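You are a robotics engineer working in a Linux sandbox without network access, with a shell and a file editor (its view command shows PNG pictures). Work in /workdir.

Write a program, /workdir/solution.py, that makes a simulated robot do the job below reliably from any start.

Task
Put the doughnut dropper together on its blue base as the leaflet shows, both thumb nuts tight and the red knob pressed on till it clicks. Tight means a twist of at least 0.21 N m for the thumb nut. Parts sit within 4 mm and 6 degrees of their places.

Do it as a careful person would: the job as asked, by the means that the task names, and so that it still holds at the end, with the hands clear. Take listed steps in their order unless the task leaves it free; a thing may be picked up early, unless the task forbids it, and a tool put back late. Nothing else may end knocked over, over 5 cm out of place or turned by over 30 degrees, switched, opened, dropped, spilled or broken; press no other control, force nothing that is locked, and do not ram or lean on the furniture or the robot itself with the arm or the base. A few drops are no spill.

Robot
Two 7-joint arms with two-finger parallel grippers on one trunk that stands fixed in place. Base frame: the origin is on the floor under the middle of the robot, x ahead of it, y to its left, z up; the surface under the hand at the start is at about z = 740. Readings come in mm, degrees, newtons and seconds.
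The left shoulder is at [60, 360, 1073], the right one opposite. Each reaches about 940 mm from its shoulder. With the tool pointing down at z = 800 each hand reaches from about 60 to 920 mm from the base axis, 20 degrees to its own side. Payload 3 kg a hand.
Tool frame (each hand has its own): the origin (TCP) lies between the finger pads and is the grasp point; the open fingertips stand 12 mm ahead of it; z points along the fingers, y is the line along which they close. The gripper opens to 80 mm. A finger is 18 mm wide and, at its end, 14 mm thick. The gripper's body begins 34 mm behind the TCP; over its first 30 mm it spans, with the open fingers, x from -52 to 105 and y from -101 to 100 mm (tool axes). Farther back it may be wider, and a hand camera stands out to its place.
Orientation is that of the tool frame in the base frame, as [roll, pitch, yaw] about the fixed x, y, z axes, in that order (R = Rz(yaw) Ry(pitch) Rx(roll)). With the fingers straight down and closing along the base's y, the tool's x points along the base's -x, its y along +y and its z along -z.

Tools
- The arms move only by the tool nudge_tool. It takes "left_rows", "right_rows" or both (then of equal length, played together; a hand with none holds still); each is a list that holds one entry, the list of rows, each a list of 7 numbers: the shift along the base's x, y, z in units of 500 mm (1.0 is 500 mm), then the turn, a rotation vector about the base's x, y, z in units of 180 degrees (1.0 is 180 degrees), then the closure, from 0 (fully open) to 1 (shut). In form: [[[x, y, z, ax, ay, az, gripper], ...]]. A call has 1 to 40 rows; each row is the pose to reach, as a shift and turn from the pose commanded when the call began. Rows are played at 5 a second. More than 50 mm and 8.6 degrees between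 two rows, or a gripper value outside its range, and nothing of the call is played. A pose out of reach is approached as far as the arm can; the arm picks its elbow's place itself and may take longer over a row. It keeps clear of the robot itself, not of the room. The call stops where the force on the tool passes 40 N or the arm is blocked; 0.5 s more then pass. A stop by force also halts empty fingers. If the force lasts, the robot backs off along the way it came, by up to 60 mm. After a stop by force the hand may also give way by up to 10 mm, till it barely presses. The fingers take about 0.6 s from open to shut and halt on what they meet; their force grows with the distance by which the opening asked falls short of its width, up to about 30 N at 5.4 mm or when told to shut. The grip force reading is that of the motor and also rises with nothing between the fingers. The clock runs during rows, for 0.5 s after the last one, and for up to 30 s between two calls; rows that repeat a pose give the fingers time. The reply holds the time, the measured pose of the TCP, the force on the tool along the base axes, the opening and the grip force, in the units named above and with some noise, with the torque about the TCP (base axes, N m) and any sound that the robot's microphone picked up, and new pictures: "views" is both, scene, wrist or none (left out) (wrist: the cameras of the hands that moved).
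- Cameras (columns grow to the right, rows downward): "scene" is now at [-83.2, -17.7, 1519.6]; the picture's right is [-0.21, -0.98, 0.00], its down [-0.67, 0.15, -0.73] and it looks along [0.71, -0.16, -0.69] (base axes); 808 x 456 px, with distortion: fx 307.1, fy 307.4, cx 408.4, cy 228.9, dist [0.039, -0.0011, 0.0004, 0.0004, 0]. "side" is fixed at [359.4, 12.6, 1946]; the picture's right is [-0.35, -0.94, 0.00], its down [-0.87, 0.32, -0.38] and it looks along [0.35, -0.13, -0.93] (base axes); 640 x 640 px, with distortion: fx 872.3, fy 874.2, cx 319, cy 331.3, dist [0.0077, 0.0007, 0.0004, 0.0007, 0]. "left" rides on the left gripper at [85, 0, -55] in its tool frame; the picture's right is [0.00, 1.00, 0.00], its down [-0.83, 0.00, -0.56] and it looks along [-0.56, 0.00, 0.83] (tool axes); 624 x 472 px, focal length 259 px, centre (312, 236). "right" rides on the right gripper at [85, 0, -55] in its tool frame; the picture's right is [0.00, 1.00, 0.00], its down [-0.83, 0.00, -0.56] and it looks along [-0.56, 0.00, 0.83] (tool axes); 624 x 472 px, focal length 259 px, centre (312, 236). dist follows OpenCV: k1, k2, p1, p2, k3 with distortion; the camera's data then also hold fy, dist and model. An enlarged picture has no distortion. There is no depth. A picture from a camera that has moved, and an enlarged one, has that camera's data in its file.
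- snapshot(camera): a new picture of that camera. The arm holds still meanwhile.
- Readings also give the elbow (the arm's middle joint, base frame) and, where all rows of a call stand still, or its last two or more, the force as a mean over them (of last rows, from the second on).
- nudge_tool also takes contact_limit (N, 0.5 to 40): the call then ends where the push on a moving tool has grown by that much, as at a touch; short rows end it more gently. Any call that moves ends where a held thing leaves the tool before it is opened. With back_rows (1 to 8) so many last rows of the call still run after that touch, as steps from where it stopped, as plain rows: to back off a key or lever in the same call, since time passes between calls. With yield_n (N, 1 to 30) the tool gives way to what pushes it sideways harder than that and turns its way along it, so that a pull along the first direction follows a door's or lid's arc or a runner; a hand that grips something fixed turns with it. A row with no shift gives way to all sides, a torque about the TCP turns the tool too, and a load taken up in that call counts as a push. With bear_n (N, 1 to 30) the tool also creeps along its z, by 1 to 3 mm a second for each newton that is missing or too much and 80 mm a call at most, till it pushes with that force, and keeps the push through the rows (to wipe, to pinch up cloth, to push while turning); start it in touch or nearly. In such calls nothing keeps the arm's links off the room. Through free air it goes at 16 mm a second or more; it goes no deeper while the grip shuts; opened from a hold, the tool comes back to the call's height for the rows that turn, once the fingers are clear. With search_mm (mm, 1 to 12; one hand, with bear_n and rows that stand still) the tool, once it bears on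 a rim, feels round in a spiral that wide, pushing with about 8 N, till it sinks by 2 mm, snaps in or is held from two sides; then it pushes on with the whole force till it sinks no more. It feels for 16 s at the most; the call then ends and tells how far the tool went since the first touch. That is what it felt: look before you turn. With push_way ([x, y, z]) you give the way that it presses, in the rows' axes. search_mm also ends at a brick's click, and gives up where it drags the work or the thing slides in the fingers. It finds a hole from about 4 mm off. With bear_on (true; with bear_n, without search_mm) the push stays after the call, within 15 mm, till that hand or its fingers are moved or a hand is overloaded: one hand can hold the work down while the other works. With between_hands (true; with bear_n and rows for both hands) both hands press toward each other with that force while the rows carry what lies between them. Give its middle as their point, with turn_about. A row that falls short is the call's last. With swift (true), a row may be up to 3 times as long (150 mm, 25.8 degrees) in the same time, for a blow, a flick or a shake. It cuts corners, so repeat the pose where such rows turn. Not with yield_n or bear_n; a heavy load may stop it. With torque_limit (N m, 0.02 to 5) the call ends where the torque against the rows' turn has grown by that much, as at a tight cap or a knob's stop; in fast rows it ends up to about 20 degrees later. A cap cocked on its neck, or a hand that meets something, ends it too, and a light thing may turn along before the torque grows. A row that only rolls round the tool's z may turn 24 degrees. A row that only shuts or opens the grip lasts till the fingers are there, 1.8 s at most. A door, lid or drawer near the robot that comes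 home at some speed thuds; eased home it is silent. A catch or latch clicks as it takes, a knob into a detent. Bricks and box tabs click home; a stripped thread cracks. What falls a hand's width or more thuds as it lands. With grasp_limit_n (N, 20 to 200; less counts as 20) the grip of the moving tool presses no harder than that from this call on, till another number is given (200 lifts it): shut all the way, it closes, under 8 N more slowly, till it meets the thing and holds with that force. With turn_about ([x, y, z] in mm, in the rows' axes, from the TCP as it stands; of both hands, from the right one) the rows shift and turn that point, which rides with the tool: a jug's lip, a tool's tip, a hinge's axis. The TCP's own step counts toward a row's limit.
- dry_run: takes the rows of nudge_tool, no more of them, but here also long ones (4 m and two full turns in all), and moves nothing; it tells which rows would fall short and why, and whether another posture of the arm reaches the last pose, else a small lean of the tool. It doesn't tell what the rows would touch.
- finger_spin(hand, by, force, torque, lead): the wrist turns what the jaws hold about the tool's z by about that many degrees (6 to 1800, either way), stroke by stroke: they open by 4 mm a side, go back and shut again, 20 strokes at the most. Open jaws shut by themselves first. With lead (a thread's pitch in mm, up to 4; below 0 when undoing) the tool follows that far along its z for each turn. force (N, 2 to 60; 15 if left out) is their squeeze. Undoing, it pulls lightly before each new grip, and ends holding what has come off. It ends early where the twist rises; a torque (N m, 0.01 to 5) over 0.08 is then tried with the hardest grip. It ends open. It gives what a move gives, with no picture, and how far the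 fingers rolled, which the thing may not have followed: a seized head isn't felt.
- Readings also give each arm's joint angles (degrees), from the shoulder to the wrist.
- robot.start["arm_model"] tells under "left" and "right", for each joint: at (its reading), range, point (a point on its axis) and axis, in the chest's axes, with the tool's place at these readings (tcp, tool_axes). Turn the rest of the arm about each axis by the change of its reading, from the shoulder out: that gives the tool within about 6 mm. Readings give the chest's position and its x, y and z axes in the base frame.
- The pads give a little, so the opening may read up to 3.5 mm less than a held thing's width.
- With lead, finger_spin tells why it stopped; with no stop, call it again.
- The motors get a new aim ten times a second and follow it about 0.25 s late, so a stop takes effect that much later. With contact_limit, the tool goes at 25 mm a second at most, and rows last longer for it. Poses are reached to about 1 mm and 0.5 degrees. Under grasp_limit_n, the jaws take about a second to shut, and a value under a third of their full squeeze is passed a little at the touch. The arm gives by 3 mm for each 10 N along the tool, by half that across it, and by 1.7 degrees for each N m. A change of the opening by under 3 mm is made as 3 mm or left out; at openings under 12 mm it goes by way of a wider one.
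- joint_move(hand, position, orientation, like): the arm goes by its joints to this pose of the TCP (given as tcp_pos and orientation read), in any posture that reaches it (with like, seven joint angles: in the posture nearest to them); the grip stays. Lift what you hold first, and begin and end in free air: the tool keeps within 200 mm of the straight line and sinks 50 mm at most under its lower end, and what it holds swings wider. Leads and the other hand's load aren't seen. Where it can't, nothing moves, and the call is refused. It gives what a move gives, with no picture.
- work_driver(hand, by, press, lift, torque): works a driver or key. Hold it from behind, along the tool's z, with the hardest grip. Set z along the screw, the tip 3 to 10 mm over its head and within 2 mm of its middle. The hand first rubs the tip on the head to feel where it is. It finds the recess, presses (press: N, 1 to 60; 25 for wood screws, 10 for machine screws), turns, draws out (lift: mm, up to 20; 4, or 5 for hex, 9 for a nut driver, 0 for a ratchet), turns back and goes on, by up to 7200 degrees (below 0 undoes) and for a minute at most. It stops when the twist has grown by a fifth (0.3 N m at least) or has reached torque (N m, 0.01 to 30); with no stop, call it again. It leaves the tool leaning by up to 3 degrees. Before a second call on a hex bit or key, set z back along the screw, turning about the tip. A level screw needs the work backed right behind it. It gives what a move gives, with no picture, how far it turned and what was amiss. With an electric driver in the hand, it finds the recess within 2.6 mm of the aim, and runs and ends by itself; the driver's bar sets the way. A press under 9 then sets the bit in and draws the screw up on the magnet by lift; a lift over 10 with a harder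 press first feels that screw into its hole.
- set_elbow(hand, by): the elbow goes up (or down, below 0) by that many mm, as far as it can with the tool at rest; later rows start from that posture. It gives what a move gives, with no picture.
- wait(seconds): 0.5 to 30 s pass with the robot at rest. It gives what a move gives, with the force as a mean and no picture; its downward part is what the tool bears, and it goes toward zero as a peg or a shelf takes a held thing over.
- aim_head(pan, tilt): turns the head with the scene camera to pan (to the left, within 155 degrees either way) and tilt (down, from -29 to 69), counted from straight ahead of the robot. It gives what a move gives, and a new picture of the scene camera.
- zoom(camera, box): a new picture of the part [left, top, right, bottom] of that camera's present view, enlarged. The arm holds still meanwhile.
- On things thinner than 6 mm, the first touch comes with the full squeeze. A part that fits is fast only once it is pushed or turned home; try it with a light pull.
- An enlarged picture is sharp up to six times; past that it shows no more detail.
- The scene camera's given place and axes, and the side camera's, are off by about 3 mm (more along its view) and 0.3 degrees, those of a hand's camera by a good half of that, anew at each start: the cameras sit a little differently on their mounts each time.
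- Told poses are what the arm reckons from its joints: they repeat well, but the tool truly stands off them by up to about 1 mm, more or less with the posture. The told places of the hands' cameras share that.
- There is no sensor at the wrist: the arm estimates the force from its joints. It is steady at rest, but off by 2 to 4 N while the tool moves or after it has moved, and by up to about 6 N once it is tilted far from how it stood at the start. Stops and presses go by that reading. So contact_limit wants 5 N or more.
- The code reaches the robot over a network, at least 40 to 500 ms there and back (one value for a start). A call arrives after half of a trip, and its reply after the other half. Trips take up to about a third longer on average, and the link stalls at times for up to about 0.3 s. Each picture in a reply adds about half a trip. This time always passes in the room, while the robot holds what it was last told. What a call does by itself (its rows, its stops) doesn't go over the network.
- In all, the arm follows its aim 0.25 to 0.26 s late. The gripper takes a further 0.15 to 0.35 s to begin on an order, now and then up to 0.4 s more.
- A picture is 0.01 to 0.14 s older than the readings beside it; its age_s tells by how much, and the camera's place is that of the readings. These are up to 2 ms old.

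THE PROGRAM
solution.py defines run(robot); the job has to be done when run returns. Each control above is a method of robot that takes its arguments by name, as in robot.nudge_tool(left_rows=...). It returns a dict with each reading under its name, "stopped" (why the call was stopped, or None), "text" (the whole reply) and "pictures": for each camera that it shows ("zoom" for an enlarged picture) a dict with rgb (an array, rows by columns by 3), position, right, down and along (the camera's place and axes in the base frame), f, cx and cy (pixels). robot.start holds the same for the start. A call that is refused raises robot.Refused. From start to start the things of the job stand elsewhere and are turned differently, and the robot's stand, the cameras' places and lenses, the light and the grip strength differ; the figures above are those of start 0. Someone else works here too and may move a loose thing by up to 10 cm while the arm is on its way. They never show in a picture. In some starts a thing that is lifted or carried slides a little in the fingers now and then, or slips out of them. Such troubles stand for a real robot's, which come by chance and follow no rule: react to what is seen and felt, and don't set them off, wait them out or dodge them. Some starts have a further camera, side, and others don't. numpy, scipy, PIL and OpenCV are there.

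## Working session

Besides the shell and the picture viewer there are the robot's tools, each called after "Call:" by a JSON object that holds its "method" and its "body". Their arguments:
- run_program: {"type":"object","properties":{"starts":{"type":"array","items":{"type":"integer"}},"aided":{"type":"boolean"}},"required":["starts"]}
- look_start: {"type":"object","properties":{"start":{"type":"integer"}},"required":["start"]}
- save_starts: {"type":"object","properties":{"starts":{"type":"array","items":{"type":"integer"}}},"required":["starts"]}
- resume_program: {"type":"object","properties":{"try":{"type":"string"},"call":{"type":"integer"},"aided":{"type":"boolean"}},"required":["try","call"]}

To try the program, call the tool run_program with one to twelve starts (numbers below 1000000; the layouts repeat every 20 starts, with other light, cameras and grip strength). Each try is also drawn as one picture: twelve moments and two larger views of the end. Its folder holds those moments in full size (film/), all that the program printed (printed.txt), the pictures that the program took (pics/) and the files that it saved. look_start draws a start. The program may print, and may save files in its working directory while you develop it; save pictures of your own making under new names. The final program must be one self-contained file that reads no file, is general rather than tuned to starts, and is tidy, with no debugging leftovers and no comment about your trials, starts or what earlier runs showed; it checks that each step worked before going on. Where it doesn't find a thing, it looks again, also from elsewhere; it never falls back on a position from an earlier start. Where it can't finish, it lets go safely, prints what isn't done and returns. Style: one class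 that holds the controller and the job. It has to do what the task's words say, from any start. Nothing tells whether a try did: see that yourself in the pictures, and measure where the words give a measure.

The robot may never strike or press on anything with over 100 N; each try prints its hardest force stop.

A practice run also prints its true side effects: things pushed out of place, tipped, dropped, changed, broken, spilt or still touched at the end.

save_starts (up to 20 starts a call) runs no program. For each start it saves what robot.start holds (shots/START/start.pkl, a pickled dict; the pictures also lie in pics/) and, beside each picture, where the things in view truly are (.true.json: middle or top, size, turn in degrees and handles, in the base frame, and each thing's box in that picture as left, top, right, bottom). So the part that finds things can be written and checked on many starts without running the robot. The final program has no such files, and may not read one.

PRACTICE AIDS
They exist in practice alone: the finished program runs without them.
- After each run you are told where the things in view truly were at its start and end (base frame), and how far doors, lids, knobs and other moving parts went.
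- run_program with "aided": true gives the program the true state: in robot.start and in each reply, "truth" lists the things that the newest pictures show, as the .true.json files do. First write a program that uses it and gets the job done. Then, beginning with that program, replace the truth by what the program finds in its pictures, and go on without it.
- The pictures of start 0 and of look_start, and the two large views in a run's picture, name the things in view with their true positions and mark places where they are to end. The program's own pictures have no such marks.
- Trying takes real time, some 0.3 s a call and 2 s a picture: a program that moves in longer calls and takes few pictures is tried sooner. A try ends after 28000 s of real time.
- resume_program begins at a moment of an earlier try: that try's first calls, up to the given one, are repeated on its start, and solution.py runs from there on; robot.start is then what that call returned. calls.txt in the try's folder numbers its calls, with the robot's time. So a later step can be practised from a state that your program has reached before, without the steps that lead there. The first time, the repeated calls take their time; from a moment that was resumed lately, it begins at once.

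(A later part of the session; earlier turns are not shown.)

Call:
{"method": "run_program", "body": {"starts": [1], "aided": true}}

```text
start 1: the program ran to its end; ended at 75 s after 23 calls; force stops 0; side effects: drop pan is still touched; picture: runs/015_start1/film.png
truly, at the start (base frame, mm): dropper base middle [762.0, -128.0, 807.0], turned -89.0 degrees; drip pan middle [709.0, 162.0, 764.0], turned -89.0 degrees; bridge plate middle [706.0, -383.0, 770.0], turned -89.0 degrees; forming sleeve middle [798.0, -298.0, 774.0], turned -89.0 degrees; batter hopper middle [834.0, 128.0, 795.0], turned -89.0 degrees; dropper plunger middle [824.0, -452.0, 839.0], turned 1.0 degrees; spacer tube middle [750.0, 27.0, 787.0], turned -89.0 degrees; spacer tube middle [810.0, 28.0, 787.0], turned -89.0 degrees; plunger knob middle [799.0, -378.0, 766.0], turned -179.0 degrees; thumb nut middle [685.0, 71.0, 760.0], turned -179.0 degrees; thumb nut middle [685.0, 11.0, 760.0], turned -179.0 degrees
truly, at the end (base frame, mm): dropper base middle [762.0, -128.0, 807.0], turned -89.0 degrees; drip pan middle [761.0, -126.0, 813.0], turned -131.0 degrees; bridge plate middle [706.0, -383.0, 770.0], turned -89.0 degrees; forming sleeve middle [798.0, -298.0, 774.0], turned -89.0 degrees; batter hopper middle [834.0, 128.0, 795.0], turned -89.0 degrees; dropper plunger middle [824.0, -452.0, 839.0], turned 1.0 degrees; spacer tube middle [750.0, 27.0, 787.0], turned -89.0 degrees; spacer tube middle [810.0, 28.0, 787.0], turned -89.0 degrees; plunger knob middle [799.0, -378.0, 766.0], turned -179.0 degrees; thumb nut middle [685.0, 71.0, 760.0], turned -179.0 degrees; thumb nut middle [685.0, 11.0, 760.0], turned -179.0 degrees; doughnut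 dropper board middle [822.0, -127.0, 762.0], turned -89.0 degrees; leaflet middle [1114.0, -170.0, 873.0], turned -92.0 degrees
drip pan: it doesn't sit in the fingers as it was taken
CRASH
```

```bash
cd /workdir && cut -c1-230 $(ls -d runs/* | tail -1)/out.txt | head -90
```

```text
[0] prepare (real 0s)
[0]  calibrate right (real 0s)
[1]      . nudge_tool r 2  t 1.0 [ 521.3 -393.5 1055. ] o 80.0 F [-0.1, -0.2, 0.1] q [ -4 -14   0 136   0  57  -4] elb [  66 -360 1400] 
[3]      fit pads [2, 3] sup 0.71 [ 521.5 -393.7 1052.9] tilt 179.7 d [ 0.2 -0.2 -0.2] 
[3]    -> [0.17, 0.2, -0.2]
[3]  calibrate left (real 2s)
[4]      . nudge_tool l 2  t 2.9 [ 603.4  206.9 1064.3] o 80.0 F [0.1, 0.0, 0.1] q [ 11   3   5 116   0  61  16] elb [ 157  334 1384] 
[6]      fit pads [5, 6] sup 0.7 [ 603.4  206.9 1062.4] tilt 180.0 d [ 0.  0. -0.] 
[6]    -> [0.01, -0.01, -0.01]
[6]  survey (real 5s)
[7]      . nudge_tool r 9  t 6.2 [ 439.9 -360.3  970.1] o 80.0 F [-0.4, -0.8, 0.7] q [ -2 -20   2 157   1  44  -1] elb [  27 -355 1398] 
[8]      . nudge_tool l 12  t 9.4 [440.  360.2 970.2] o 80.0 F [1.4, 1.2, 2.3] q [  4 -20  -4 157  -2  44   2] elb [  27  368 1398] 
[9]      fit base [9] sup 0.87 [ 777.2 -125.7  805.4] tilt 0.0 d [ 2.2 -0.7  0. ] err [15.2  2.3 -1.6] ttilt 0
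[9]      fit base [9] sup 0.86 [ 776.9 -125.9  805.4] tilt 0.0 d [ 1.9 -0.9  0. ] err [14.9  2.1 -1.6] ttilt 0
[9]      fit base [9] sup 0.86 [ 777.5 -125.8  805.4] tilt 0.0 d [-2.5 -0.8  0. ] err [15.5  2.2 -1.6] ttilt 0
[9]      fit base [9] sup 0.64 [ 771.7 -125.1  805.4] tilt 0.0 d [ 1.7 -0.1  0. ] err [ 9.7  2.9 -1.6] ttilt 0
[9]      fit board [9] sup 0.88 [ 837.3 -123.4  742.1] tilt 0.0 d [4.1 2.3 0. ] 
[9]      fit board [9] sup 0.49 [ 833.9 -121.5  742. ] tilt 0.0 d [ 0.7 -2.8  0. ] 
[9]      fit board [9] sup 0.59 [ 832.6 -107.2  742. ] tilt 0.0 d [-0.6 -2.5  0. ] 
[10]      fit base [10] sup 0.83 [ 778.4 -125.7  805.4] tilt 0.0 d [ 1.2 -0.   0.1] err [16.4  2.3 -1.6] ttilt 0
[10]      fit bridge plate [10] sup 0.34 [ 846.2 -304.8  766.1] tilt 0.0 d [1.1 0.  0. ] err [140.2  78.2  -3.9] ttilt 0
[10]      fit bridge plate [10] sup 0.39 [ 841.5 -300.5  766. ] tilt 0.0 d [-0.6  1.3 -0. ] err [135.5  82.5  -4. ] ttilt 0
[10]      fit bridge plate [10] sup 0.4 [ 845.8 -308.6  766.1] tilt 0.0 d [ 0.7 -0.9  0. ] err [139.8  74.4  -3.9] ttilt 0
[10]      fit bridge plate [10] sup 0.4 [ 841.6 -300.5  766. ] tilt 0.0 d [-0.5  1.3 -0. ] err [135.6  82.5  -4. ] ttilt 0
[10]      fit bridge plate [10] sup 0.31 [ 845.2 -305.7  766.1] tilt 0.0 d [ 0.1 -0.9  0. ] err [139.2  77.3  -3.9] ttilt 0
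[10]      fit plunger [10] sup 0.38 [706.4  24.4 835.3] tilt 0.0 d [-0.7 -0.8 -0. ] err [-117.6  476.4   -3.7] ttilt 0
[10]      fit plunger [10] sup 0.59 [1114.4 -146.3  827.3] tilt 0.0 d [-0.7 -0.5 -0. ] err [290.4 305.7 -11.7] ttilt 0
[10]      fit plunger [10] sup 0.62 [1116.2 -146.5  827.3] tilt 0.0 d [ 1.1 -0.8  0. ] err [292.2 305.5 -11.7] ttilt 0
[10]      fit plunger [10] sup 0.57 [1107.1 -138.3  827.3] tilt 0.0 d [ 1.  -1.6  0. ] err [283.1 313.7 -11.7] ttilt 0
[10]      fit plunger [10] sup 0.6 [1113.4 -146.5  827.3] tilt 0.0 d [ 1.3 -0.7  0. ] err [289.4 305.5 -11.7] ttilt 0
[10]      fit batter hopper [10] sup 0.86 [852.5 132.3 791.6] tilt 0.0 d [-1.6 -0.9  0. ] err [18.5  4.3 -3.4] ttilt 0
[10]      fit batter hopper [10] sup 0.44 [1029.8 -268.5  783.5] tilt 0.0 d [-1.3  0.3 -0. ] err [ 195.8 -396.5  -11.5] ttilt 0
[10]      fit batter hopper [10] sup 0.3 [650.2 159.1 783.5] tilt 0.0 d [0.1 1.9 0. ] err [-183.8   31.1  -11.5] ttilt 0
[10]      fit batter hopper [10] sup 0.2 [617.  276.  783.5] tilt 0.0 d [-0.1 -1.2 -0. ] err [-217.   148.   -11.5] ttilt 0
[10]      fit batter hopper [10] sup 0.26 [1029.5 -154.3  783.5] tilt 0.0 d [1.4 0.5 0. ] err [ 195.5 -282.3  -11.5] ttilt 0
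[10]      fit drip pan [10] sup 0.86 [725.7 166.5 760.1] tilt 0.0 d [0.6 0.3 0. ] err [16.7  4.5 -3.9] ttilt 0
[10]      fit drip pan [10] sup 0.86 [725.7 166.6 760.1] tilt 0.0 d [-2.4  0.3  0. ] err [16.7  4.6 -3.9] ttilt 0
[10]      fit drip pan [10] sup 0.43 [1058.3 -304.9  752. ] tilt 0.0 d [ 0.2 -0.1 -0. ] err [ 349.3 -466.9  -12. ] ttilt 0
[10]      fit drip pan [10] sup 0.29 [ 779.  -604.7  752. ] tilt 0.0 d [-0.1  0.1  0. ] err [  70.  -766.7  -12. ] ttilt 0
[10]      fit drip pan [10] sup 0.23 [662.7 289.5 752. ] tilt 0.0 d [0.6 0.3 0. ] err [-46.3 127.5 -12. ] ttilt 0
[10]      fit spacer tube [10] sup 0.87 [767.4  30.3 783. ] tilt 0.0 d [ 0.3 -0.9 -0. ] err [17.4  3.3 -4. ] ttilt 0
[10]      fit spacer tube [10] sup 0.32 [1063.9 -349.3  775. ] tilt 0.0 d [-3.2  0.5 -0. ] err [ 253.9 -377.3  -12. ] ttilt 0
[10]      fit spacer tube [10] sup 0.47 [1085.  -242.3  775. ] tilt 0.0 d [-0.1 -0.5 -0. ] err [ 275.  -270.3  -12. ] ttilt 0
[10]      fit spacer tube [10] sup 0.5 [736.1 -30.7 798.1] tilt 0.0 d [-1.   1.1 -0. ] err [-13.9 -57.7  11.1] ttilt 0
[10]      fit spacer tube [10] sup 0.23 [ 769.2 -540.2  775. ] tilt 0.0 d [ 2.1 -1.5  0. ] err [  19.2 -567.2  -12. ] ttilt 0
[10]      fit spacer tube [10] sup 0.92 [828.2  31.1 783.1] tilt 0.0 d [ 1.1 -0.2  0. ] err [18.2  3.1 -3.9] ttilt 0
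[10]      fit spacer tube [10] sup 0.32 [1063.9 -349.3  775. ] tilt 0.0 d [-3.2  0.5 -0. ] err [ 253.9 -377.3  -12. ] ttilt 0
[10]      fit spacer tube [10] sup 0.47 [1085.  -242.3  775. ] tilt 0.0 d [-0.1 -0.5 -0. ] err [ 275.  -270.3  -12. ] ttilt 0
[10]      fit spacer tube [10] sup 0.5 [736.1 -30.7 798.1] tilt 0.0 d [-1.   1.1 -0. ] err [-13.9 -57.7  11.1] ttilt 0
[10]      fit spacer tube [10] sup 0.23 [ 769.2 -540.2  775. ] tilt 0.0 d [ 2.1 -1.5  0. ] err [  19.2 -567.2  -12. ] ttilt 0
[10]      fit forming sleeve [10] sup 0.87 [ 815.8 -297.5  769.7] tilt 0.0 d [ 0.7 -1.7  0. ] err [17.8  0.5 -4.3] ttilt 0
[10]      fit forming sleeve [10] sup 0.31 [ 700.1 -369.7  769.6] tilt 0.0 d [-1.  1. -0.] err [-97.9 -71.7  -4.4] ttilt 0
[10]      fit forming sleeve [10] sup 0.39 [692.3 154.  769.6] tilt 0.0 d [ 0.2 -0.3 -0. ] err [-105.7  452.    -4.4] ttilt 0
[10]      fit forming sleeve [10] sup 0.41 [1058.7 -136.   761.6] tilt 0.0 d [0.6 0.7 0. ] err [260.7 162.  -12.4] ttilt 0
[10]      fit forming sleeve [10] sup 0.32 [1015.5 -249.9  761.6] tilt 0.0 d [-0.5 -2.1 -0. ] err [217.5  48.1 -12.4] ttilt 0
[10]      fit knob [10] sup 0.81 [ 815.5 -378.1  762.1] tilt 0.0 d [ 0.4 -1.3  0. ] err [16.5 -0.1 -3.9] ttilt 0
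[10]      fit knob [10] sup 0.44 [1091.  -307.6  754. ] tilt 0.0 d [-0.1  0.1 -0. ] err [292.   70.4 -12. ] ttilt 0
[10]      fit knob [10] sup 0.33 [1117.8  -20.7  754. ] tilt 0.0 d [ 2.7 -1.   0. ] err [318.8 357.3 -12. ] ttilt 0
[10]      fit thumb nut [10] sup 0.91 [700.3  75.4 756.1] tilt 0.0 d [-0.8 -0.9 -0. ] err [15.3  4.4 -3.9] ttilt 0
[10]      fit thumb nut [10] sup 0.89 [852.  145.7 756.1] tilt 0.0 d [0.9 0.4 0. ] err [167.   74.7  -3.9] ttilt 0
[10]      fit thumb nut [10] sup 0.29 [712.7  -1.5 756. ] tilt 0.0 d [-0.4  0.3 -0. ] err [ 27.7 -12.5  -4. ] ttilt 0
[10]      fit thumb nut [10] sup 0.9 [701.   14.7 756.1] tilt 0.0 d [-0.1  1.5 -0. ] err [16.   3.7 -3.9] ttilt 0
[10]      fit thumb nut [10] sup 0.89 [852.  145.7 756.1] tilt 0.0 d [0.9 0.4 0. ] err [167.   74.7  -3.9] ttilt 0
[10]      fit thumb nut [10] sup 0.29 [712.7  -1.5 756. ] tilt 0.0 d [-0.4  0.3 -0. ] err [ 27.7 -12.5  -4. ] ttilt 0
[10]      fit bridge plate [10] sup 0.31 [ 859.7 -310.4  752. ] tilt 0.0 d [-0.4  0.4 -0. ] err [153.7  72.6 -18. ] ttilt 0
[10]      fit bridge plate [10] sup 0.43 [ 857.1 -307.9  752. ] tilt 0.0 d [-3.  -0.2 -0. ] err [151.1  75.1 -18. ] ttilt 0
[10]      fit bridge plate [10] sup 0.35 [ 858.  -307.9  752. ] tilt 0.0 d [-2.1  2.9 -0. ] err [152.   75.1 -18. ] ttilt 0
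[10]      fit bridge plate [10] sup 0.37 [ 844.6 -303.6  766. ] tilt 0.0 d [-0.5  1.2 -0. ] err [138.6  79.4  -4. ] ttilt 0
[10]      fit bridge plate [10] sup 0.19 [ 859.9 -314.5  752. ] tilt 0.0 d [-0.2 -0.7 -0. ] err [153.9  68.5 -18. ] ttilt 0
[10]  measure_base (real 94s)
[11]      . nudge_tool r 15  t 50.2 [ 730.1 -153.1  956.6] o 80.0 F [0.0, -0.2, 1.1] q [ 9 34 10 88 -7 59 -9] elb [ 297 -308 1291] 
[13]      . nudge_tool r 16  t 54.7 [ 806.2 -174.2  956.9] o 80.0 F [-1.0, -0.9, 0.4] q [  1  51  22  60 -19  72 -98] elb [ 353 -323 1212] 
[14]      fit base [12, 14] sup 0.74 [ 762.4 -127.8  812.1] tilt 0.0 d [ 0.  -0.1  0.6] err [0.4 0.2 5.1] ttilt 0
[14] mount drip pan (real 115s)
[14]  take drip pan drip pan (real 115s)
[14]   plan drip pan drip pan (real 115s)
[14]     -> right final cost 0.46 yaw/lean (-255, 12) (61, 12) [670.8 154.  775.6] [ 727.3 -108.   790.6]
[15]      . nudge_tool r 17  t 61.0 [657.5 151.1 839.8] o 80.0 F [-0.6, -1.3, 0.5] q [ 29  56  18  72 -27  46 -50] elb [ 315 -189 1184] 
[16]      fit drip pan [16] sup 0.74 [709.6 161.6 766.3] tilt 0.0 d [-0.1  0.1 -0.5] err [ 0.6 -0.4  2.3] ttilt 0
[16]   plan drip pan drip pan (real 122s)
[16]     -> right final cost 0.45 yaw/lean (-255, 12) (61, 12) [670.7 151.1 775.2] [ 727.3 -108.   790.6]
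[17]      . nudge_tool r 5  t 64.3 [665.9 149.7 799.5] o 23.0 F [0.8, -0.2, 0.3] q [ 30  61  16  68 -28  43 -50] elb [ 322 -184 1156] 
[18]      . nudge_tool r 1 {'contact_limit': 7} t 65.2 [666.  149.7 799.8] o 23.0 F [0.8, -0.7, 1.6] q [ 30  61  16  68 -28  44 -50] elb [ 322 -183 1155] 
[19]      . nudge_tool r 6 {'contact_limit': 7} t 67.1 [669.8 151.2 775.4] o 23.0 F [0.6, -0.2, 1.1] q [ 30  65  16  64 -28  44 -50] elb [ 325 -178 1132] 
[20]      . nudge_tool r 2  t 68.8 [671.1 151.6 778.8] o 3.0 F [-0.2, -1.0, 5.4] q [ 30  65  16  64 -28  43 -50] elb [ 325 -179 1135] 
[21]      . nudge_tool r 4  t 70.3 [670.8 150.7 819.3] o 2.5 F [0.0, -1.4, -0.3] q [ 30  60  17  66 -27  46 -51] elb [ 321 -184 1160] 
[21]  insert drip pan  (real 133s)
[22]      . nudge_tool r 16  t 74.3 [ 726.1 -106.5  834.8] o 2.0 F [0.7, -1.1, 0.6] q [ 18  43   5  93 -22  38 -22] elb [ 320 -270 1249] 
[22]   follow_held (real 138s)
[23]       fit drip pan [23] sup 0.38 [ 761.2 -127.5  822.2] tilt 6.3 d [-0.5  0.5  0.3] err [ 0.2 -1.5  9.2] ttilt 6
```

```bash
cd /workdir && ls && wc -l src/*.py devrun.py && cat src/a_geometry.py src/b_kit.py
```

```text
__pycache__
build.sh
dev_solution.py
devlib.py
devrun.py
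dims.py
fitlib.py
geo.py
inspect0.py
m1.py
m2.py
m3.py
m4.py
m5.py
mont.py
out.sh
pics
prog.py
runs
shots
showlog.py
solution.py
src
start0
t1.py
t2.py
t3.py
t4.py
tmp
vt.py
  192 src/a_geometry.py
  113 src/b_kit.py
  244 src/c_vision.py
  101 src/d_arm.py
  656 src/e_job.py
  101 devrun.py
 1407 total
"""Puts the doughnut dropper together on its blue base, as the leaflet shows.

Every part has a small solid model. Its outline is matched against the pictures, first by a search
and then by a fit, on the board as well as between the fingers. Grips and paths are chosen against
a height map of what has been seen. Lengths are in mm, angles in degrees, poses are 4 x 4 matrices.
"""
from types import SimpleNamespace as Record

import cv2
import numpy as np
from scipy.spatial.transform import Rotation


# ---------------------------------------------------------------------------------------- poses

def shift(x=0.0, y=0.0, z=0.0):
    pose = np.eye(4)
    pose[:3, 3] = x, y, z
    return pose


def turn(x=0.0, y=0.0, z=0.0):
    """The turn by a rotation vector."""
    pose = np.eye(4)
    pose[:3, :3] = Rotation.from_rotvec([x, y, z], degrees=True).as_matrix()
    return pose


def turned(pose, vector, pivot):
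    """The pose after a turn by a rotation vector about a point."""
    return shift(*pivot) @ turn(*vector) @ shift(*-np.asarray(pivot)) @ pose


def turn_between(start, end):
    return Rotation.from_matrix(end[:3, :3] @ start[:3, :3].T).as_rotvec(degrees=True)


def carry(pose, points):
    """Points of a frame in the frame's parent; pose may also be a stack of poses."""
    points = np.asarray(points, float)
    if points.ndim == 1:
        return pose[..., :3, :3] @ points + pose[..., :3, 3]
    return points @ np.swapaxes(pose[..., :3, :3], -1, -2) + pose[..., None, :3, 3]


def length(vector):
    return np.linalg.norm(vector, axis=-1)


def tilt(pose):
    return np.degrees(np.arccos(np.clip(pose[..., 2, 2], -1, 1)))


def spaced(start, end, gap):
    """Evenly spread points between two ends."""
    start, end = np.asarray(start, float), np.asarray(end, float)
    count = max(1, int(round(length(end - start) / gap)))
    return start + (end - start) * (np.arange(count)[:, None] + 0.5) / count


def lattice(*axes):
    return np.stack(np.meshgrid(*axes, indexing="ij"), -1).reshape(-1, len(axes))


def spread(span, step):
    """Steps from -span to span that include zero."""
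    count = int(span / step + 1e-6)
    return np.arange(-count, count + 1) * float(step)


def some(points, count):
    return points[np.random.default_rng(0).permutation(len(points))[:count]]


# --------------------------------------------------------------------------------------- solids
# A solid has depth(points), positive inside it; edges(eye, gap), the points and directions of the
# lines that it may show to an eye; and skin(gap), points all over its surface.

def lathe(profile, y=0.0):
    """A turned solid. The profile lists its (radius, height) corners anticlockwise."""
    corners = np.array(profile, float)
    sides = np.roll(corners, -1, 0) - corners
    normals = sides[:, ::-1] * [1, -1] / length(sides)[:, None]
    axis = np.array([0, y, 0.0])
    cell, low = 0.2, np.array([0, corners[:, 1].min() - 3])
    columns, rows = ((corners.max(0) + 3 - low) / cell).astype(int)
    mask = np.zeros((rows, columns), np.uint8)
    cv2.fillPoly(mask, [np.round((corners - low) / cell).astype(np.int32)], 1)
    table = cell * (cv2.distanceTransform(mask, cv2.DIST_L2, 3) - cv2.distanceTransform(1 - mask, cv2.DIST_L2, 3))

    def ring(radius, height, angles):
        return axis + np.stack(np.broadcast_arrays(radius * np.cos(angles), radius * np.sin(angles), height), -1)

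    def around(radius, gap):
        return np.linspace(0, 2 * np.pi, max(12, int(2 * np.pi * radius / gap)), endpoint=False)

    def depth(points):
        column = np.hypot(points[..., 0], points[..., 1] - y) / cell + 0.5
        row = (points[..., 2] - low[1]) / cell + 0.5
        return table[np.clip(row, 0, rows - 1).astype(int), np.minimum(column, columns - 1).astype(int)]

    def edges(eye, gap):
        eye = eye - axis
        distance, bearing = np.hypot(*eye[:2]) + 1e-6, np.arctan2(eye[1], eye[0])
        lines = []
        for corner, side, normal, before in zip(corners, sides, normals, np.roll(normals, 1, 0)):
            if corner[0] > 0:
                angles = around(corner[0], gap)
                sight = np.c_[distance * np.cos(angles - bearing), np.full(len(angles), eye[2])] - corner
                facing = (sight @ normal > 0).astype(int) + (sight @ before > 0)
                angles = angles[(facing == 1) | ((facing == 2) & (normal @ before < 0.87))]
                lines.append((ring(*corner, angles), ring(1, 0, angles + np.pi / 2) - axis))
            if normal[0] > 0.1:
                cosine = (normal @ corner - normal[1] * eye[2]) / (normal[0] * distance)
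                if abs(cosine) < 1:
                    along = spaced(corner, corner + side, gap)
                    for angle in bearing + np.arccos(cosine) * np.array([-1, 1]):
                        way = (ring(*side, angle) - axis) / length(side)
                        lines.append((ring(*along.T, angle), np.tile(way, (len(along), 1))))
        return lines

    def skin(gap):
        places = np.vstack([corners] + [spaced(c, c + s, gap) for c, s in zip(corners, sides)])
        return np.vstack([ring(r, z, around(r, gap)) for r, z in places if r > 0])

    return Record(depth=depth, edges=edges, skin=skin)


def block(xs, ys, zs):
    """A box between these limits."""
    low, high = np.sort(np.array([xs, ys, zs], float)).T
    middle, half = (low + high) / 2, (high - low) / 2

    def depth(points):
        return (half - abs(points - middle)).min(-1)

    def edges(eye, gap):
        lines = []
        for way in np.eye(3):
            for signs in lattice([-1, 1], [-1, 1]):
                signs = np.insert(signs, way.argmax(), 0)
                if (signs * (eye - middle) > half).any():
                    points = spaced(middle + half * (signs - way), middle + half * (signs + way), gap)
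                    lines.append((points, np.tile(way, (len(points), 1))))
        return lines

    def skin(gap):
        points = lattice(*[np.linspace(a, b, int(np.ceil((b - a) / gap)) + 1) for a, b in zip(low, high)])
        return points[depth(points) < 1e-6]

    return Record(depth=depth, edges=edges, skin=skin)


def tube(outer, inner, low, high):
    return lathe([(inner, low), (outer, low), (outer, high), (inner, high)])


def wires(ends):
    """Bare straight edges, each given by its two ends."""
    def edges(_eye, gap):
        lines = [(spaced(a, b, gap), np.subtract(b, a) / length(np.subtract(b, a))) for a, b in ends]
        return [(points, np.tile(way, (len(points), 1))) for points, way in lines]

    return Record(depth=lambda points: np.full(points.shape[:-1], -9.0), edges=edges,
                  skin=lambda gap: np.vstack([spaced(a, b, gap) for a, b in ends]))


def model(*solids, gap=1.5, **traits):
    """Solids joined into one shape, with its middle and the radius of the ball that holds it."""
    skin = np.vstack([solid.skin(gap) for solid in solids])
    middle = (skin.min(0) + skin.max(0)) / 2
    return Record(solids=solids, skin=skin, dots=some(skin, 600), middle=middle, radius=length(skin - middle).max(),
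                  **traits)


def thing(shape, pose, riders=()):
    """A shape at a pose. Its riders are things whose poses count from its own."""
    return Record(shape=shape, pose=pose, riders=list(riders))


def moved(item, pose):
    return thing(item.shape, pose, item.riders)


def pieces(items):
    """The things and their riders, each at its pose in the room."""
    return [piece for item in items
            for piece in [item] + [thing(rider.shape, item.pose @ rider.pose) for rider in item.riders]]


def middle_of(item):
    return carry(item.pose, item.shape.middle)


# ----------------------------------------------------------------------------------------- hand

DOWN = turn(y=180)
UP = np.array([0, 0, 1.0])
HANDS = ("right", "left")
CAMERA_MOUNT = shift(85, 0, -55) @ turn(y=-34.2) @ turn(z=90)
BODY = model(block((-52, 35), (-101, 101), (-110, -34)), block((35, 105), (-32, 32), (-100, -34)), gap=10)


def fingers(opening):
    """The two fingers in the tool's frame."""
    solids = []
    for side in (-1, 1):
        solids.append(block((-9, 9), side * (opening / 2 + np.array([0, 14.5])), (-7, 12)))
        solids.append(block((-10.5, 10.5), side * (opening / 2 + np.array([6, 26])), (-36, -7)))
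    return model(*solids, gap=3)


def pad_edges(opening):
    """The edges of the dark finger pads that a hand's own camera sees sharply."""
    corners = [((9, 2, 9.4), (9, 8, 9.4)), ((9, 9.33, 7.9), (9, 9.33, -4.1)),
               ((6, 9.2, -5.6), (-8, 9.2, -5.6)), ((-9, 2, -5.16), (-9, 8, -5.16))]
    return model(wires([(np.array(ends) + [0, opening / 2, 0]) * [1, side, 1] for ends in corners for side in (-1, 1)]))


def grips_across(width, spots, bearings=(0,)):
    """Grips across a part's axis. A spot tells how high the pads pinch it, how far ahead of the TCP, and the cost."""
    return [Record(pose=shift(z=height) @ turn(z=bearing) @ DOWN @ turn(y=pitch) @ shift(z=-ahead),
                   width=width, opening=min(width + 18, 80), cost=cost + abs(pitch) / 100)
            for height, ahead, cost in spots for bearing in bearings for pitch in spread(130, 10)]


def grips_on_wall(radius, height, slope, width):
    """Grips with one finger inside a vessel's wall and one outside."""
    return [Record(pose=shift(0, radius, height) @ turn(x=-slope) @ turn(z=bearing) @ DOWN @ turn(y=pitch) @ shift(z=-4),
                   width=width, opening=width + 20, cost=abs(pitch) / 60)
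            for bearing in (0, 180) for pitch in spread(60, 10)]


# ------------------------------------------------------------------------------------------ kit
# A part's frame has its origin in the middle of the foot and z up; long parts lie along y.

def kind(name, colour, solids, tilts=(0,), grips=(), is_round=True, reversible=False, holder=()):
    """A kind of part. It can rest at each of the tilts; a reversible one works either way up."""
    shape = model(*solids, name=name, colour=colour, tilts=tilts, grips=grips, is_round=is_round,
                  holder=holder and model(*holder))
    spins = [turn(z=angle) for angle in range(0, 360, 15 if is_round else 180)]
    flips = [np.eye(4)] + [turned(np.eye(4), (0, 180, 0), shape.middle)] * reversible
    shape.symmetries = np.array([flip @ spin for flip in flips for spin in spins])
    return shape


def peg(height):
    return [lathe([(0, 0), (3.5, 0), (3.5, height), (0, height)])]


TABLE_HEIGHT = 740
BOARD_THICKNESS = 12
PLATE_TOP = 15
POST_TOP = 110.7
POSTS = (-80, 80)

BOARD = kind("board", "wood", [block((-160, 160), (-360, 360), (-BOARD_THICKNESS, 0))], is_round=False)
BASE = kind("base", "blue",
            [block((-54.7, 54.7), (-104.8, 104.8), (4, 12.8)), tube(42, 38.9, PLATE_TOP, 19.4)]
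            + [lathe([(0, PLATE_TOP), (4, PLATE_TOP), (4, POST_TOP - 2), (3, POST_TOP), (0, POST_TOP)], y) for y in POSTS],
            is_round=False)
PAN = kind("drip pan", "pale", [lathe([(0, 0), (37, 0), (43, 24), (40, 24), (33.5, 3), (0, 3)])],
           tilts=(0, 180), grips=grips_on_wall(39.5, 17, 12, 3))
SPACER = kind("spacer tube", "black", [tube(11, 4.5, 0, 70)], tilts=(0, 90),
              grips=grips_across(22, [(61, 5, 0), (52, 5, 0.3), (35, 5, 0.6)]), reversible=True, holder=peg(20))
BRIDGE = kind("bridge plate", "pale",
              [tube(35, 25.5, 0, 8)] + [block((-14, 14), (side * 28, side * 95), (0, 8)) for side in (-1, 1)],
              grips=grips_across(70, [(4, 3, 0), (6, 7.5, 0.5)], bearings=(90,)), is_round=False, reversible=True,
              holder=[block((-22, 22), (y - 4, y + 4), (-14, 0)) for y in (-60, 60)])
NUT = kind("thumb nut", "gold", [tube(14, 4.3, 0, 16)], tilts=(0, 90),
           grips=grips_across(28, [(9, 6, 0), (12, 6, 0.4)]), reversible=True, holder=peg(10))
SLEEVE = kind("forming sleeve", "pale",
              [lathe([(18, 0), (25, 0), (25, 32.3), (29.5, 32.3), (29.5, 43.2), (23.1, 43.2), (21.9, 41.3),
                      (21.9, 30.1), (18, 30.1)])],
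              tilts=(0, 82, 180), grips=grips_across(59, [(38, 7.5, 0)]) + grips_across(50, [(12, 4, 1)]))
HOPPER = kind("batter hopper", "pale",
              [lathe([(18, 0), (21, 0), (21, 12), (27, 12), (27, 20), (55, 66), (55, 87), (51, 87), (51, 67), (18, 13)])],
              tilts=(0, 63, 180), grips=grips_on_wall(53, 77, 0, 4), holder=[tube(29, 22, 0, 8)])
PLUNGER = kind("plunger", "pale",
               [lathe([(0, 0), (17.5, 0), (17.5, 8), (4, 8), (4, 20), (17.5, 20), (17.5, 28), (4, 28), (4, 124), (0, 124)]),
                lathe([(0, 124), (7.1, 124), (7.1, 159.3), (9.5, 159.3), (9.5, 163.3), (4, 163.3), (4, 174.6), (0, 174.6)]),
                block((-7.4, 7.4), (-63, 63), (119.2, 124.2))]
               + [block((-7.4, 7.4), (side * 57, side * 63), (110, 119.2)) for side in (-1, 1)],
               tilts=(0, 96), grips=grips_across(19, [(161.3, 0, 0), (161.3, 5, 0.5)], bearings=range(0, 180, 30)),
               is_round=False, holder=[tube(25, 18.5, 0, 30)])
KNOB = kind("knob", "red", [lathe([(0, 12), (4, 12), (4, 0), (9, 0), (16, 12), (16, 22), (9, 28), (0, 28)])],
            tilts=(0, 60, 90, 140, 180), grips=grips_across(32, [(17, 2, 0), (19, 6, 0.4)]), holder=peg(10))


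def seat(shape, height, entry, slack, y=0, host=None):
    """A part's place on the base. Its foot comes to the height, and begins to engage at the entry. It may
    be let go up to slack above its place. It sits in the host, or else on the base itself."""
    return Record(shape=shape, height=height, entry=entry, slack=slack, y=y, host=host)


NUT_SEATED = 93
THREAD_PITCH = 1.25
LEAFLET = [seat(PAN, PLATE_TOP, 20, 2),
           *[seat(SPACER, PLATE_TOP, POST_TOP, 50, y) for y in POSTS],
           seat(BRIDGE, 85, POST_TOP, 12),
           *[seat(NUT, 100, POST_TOP, 4, y) for y in POSTS],
           seat(SLEEVE, 60.6, 93, 22, host=BRIDGE),
           seat(HOPPER, 91.7, 104, 5, host=SLEEVE),
           seat(PLUNGER, 59.3, 110, 4, host=HOPPER),
           seat(KNOB, 222.6, 234, 3, host=PLUNGER)]
```

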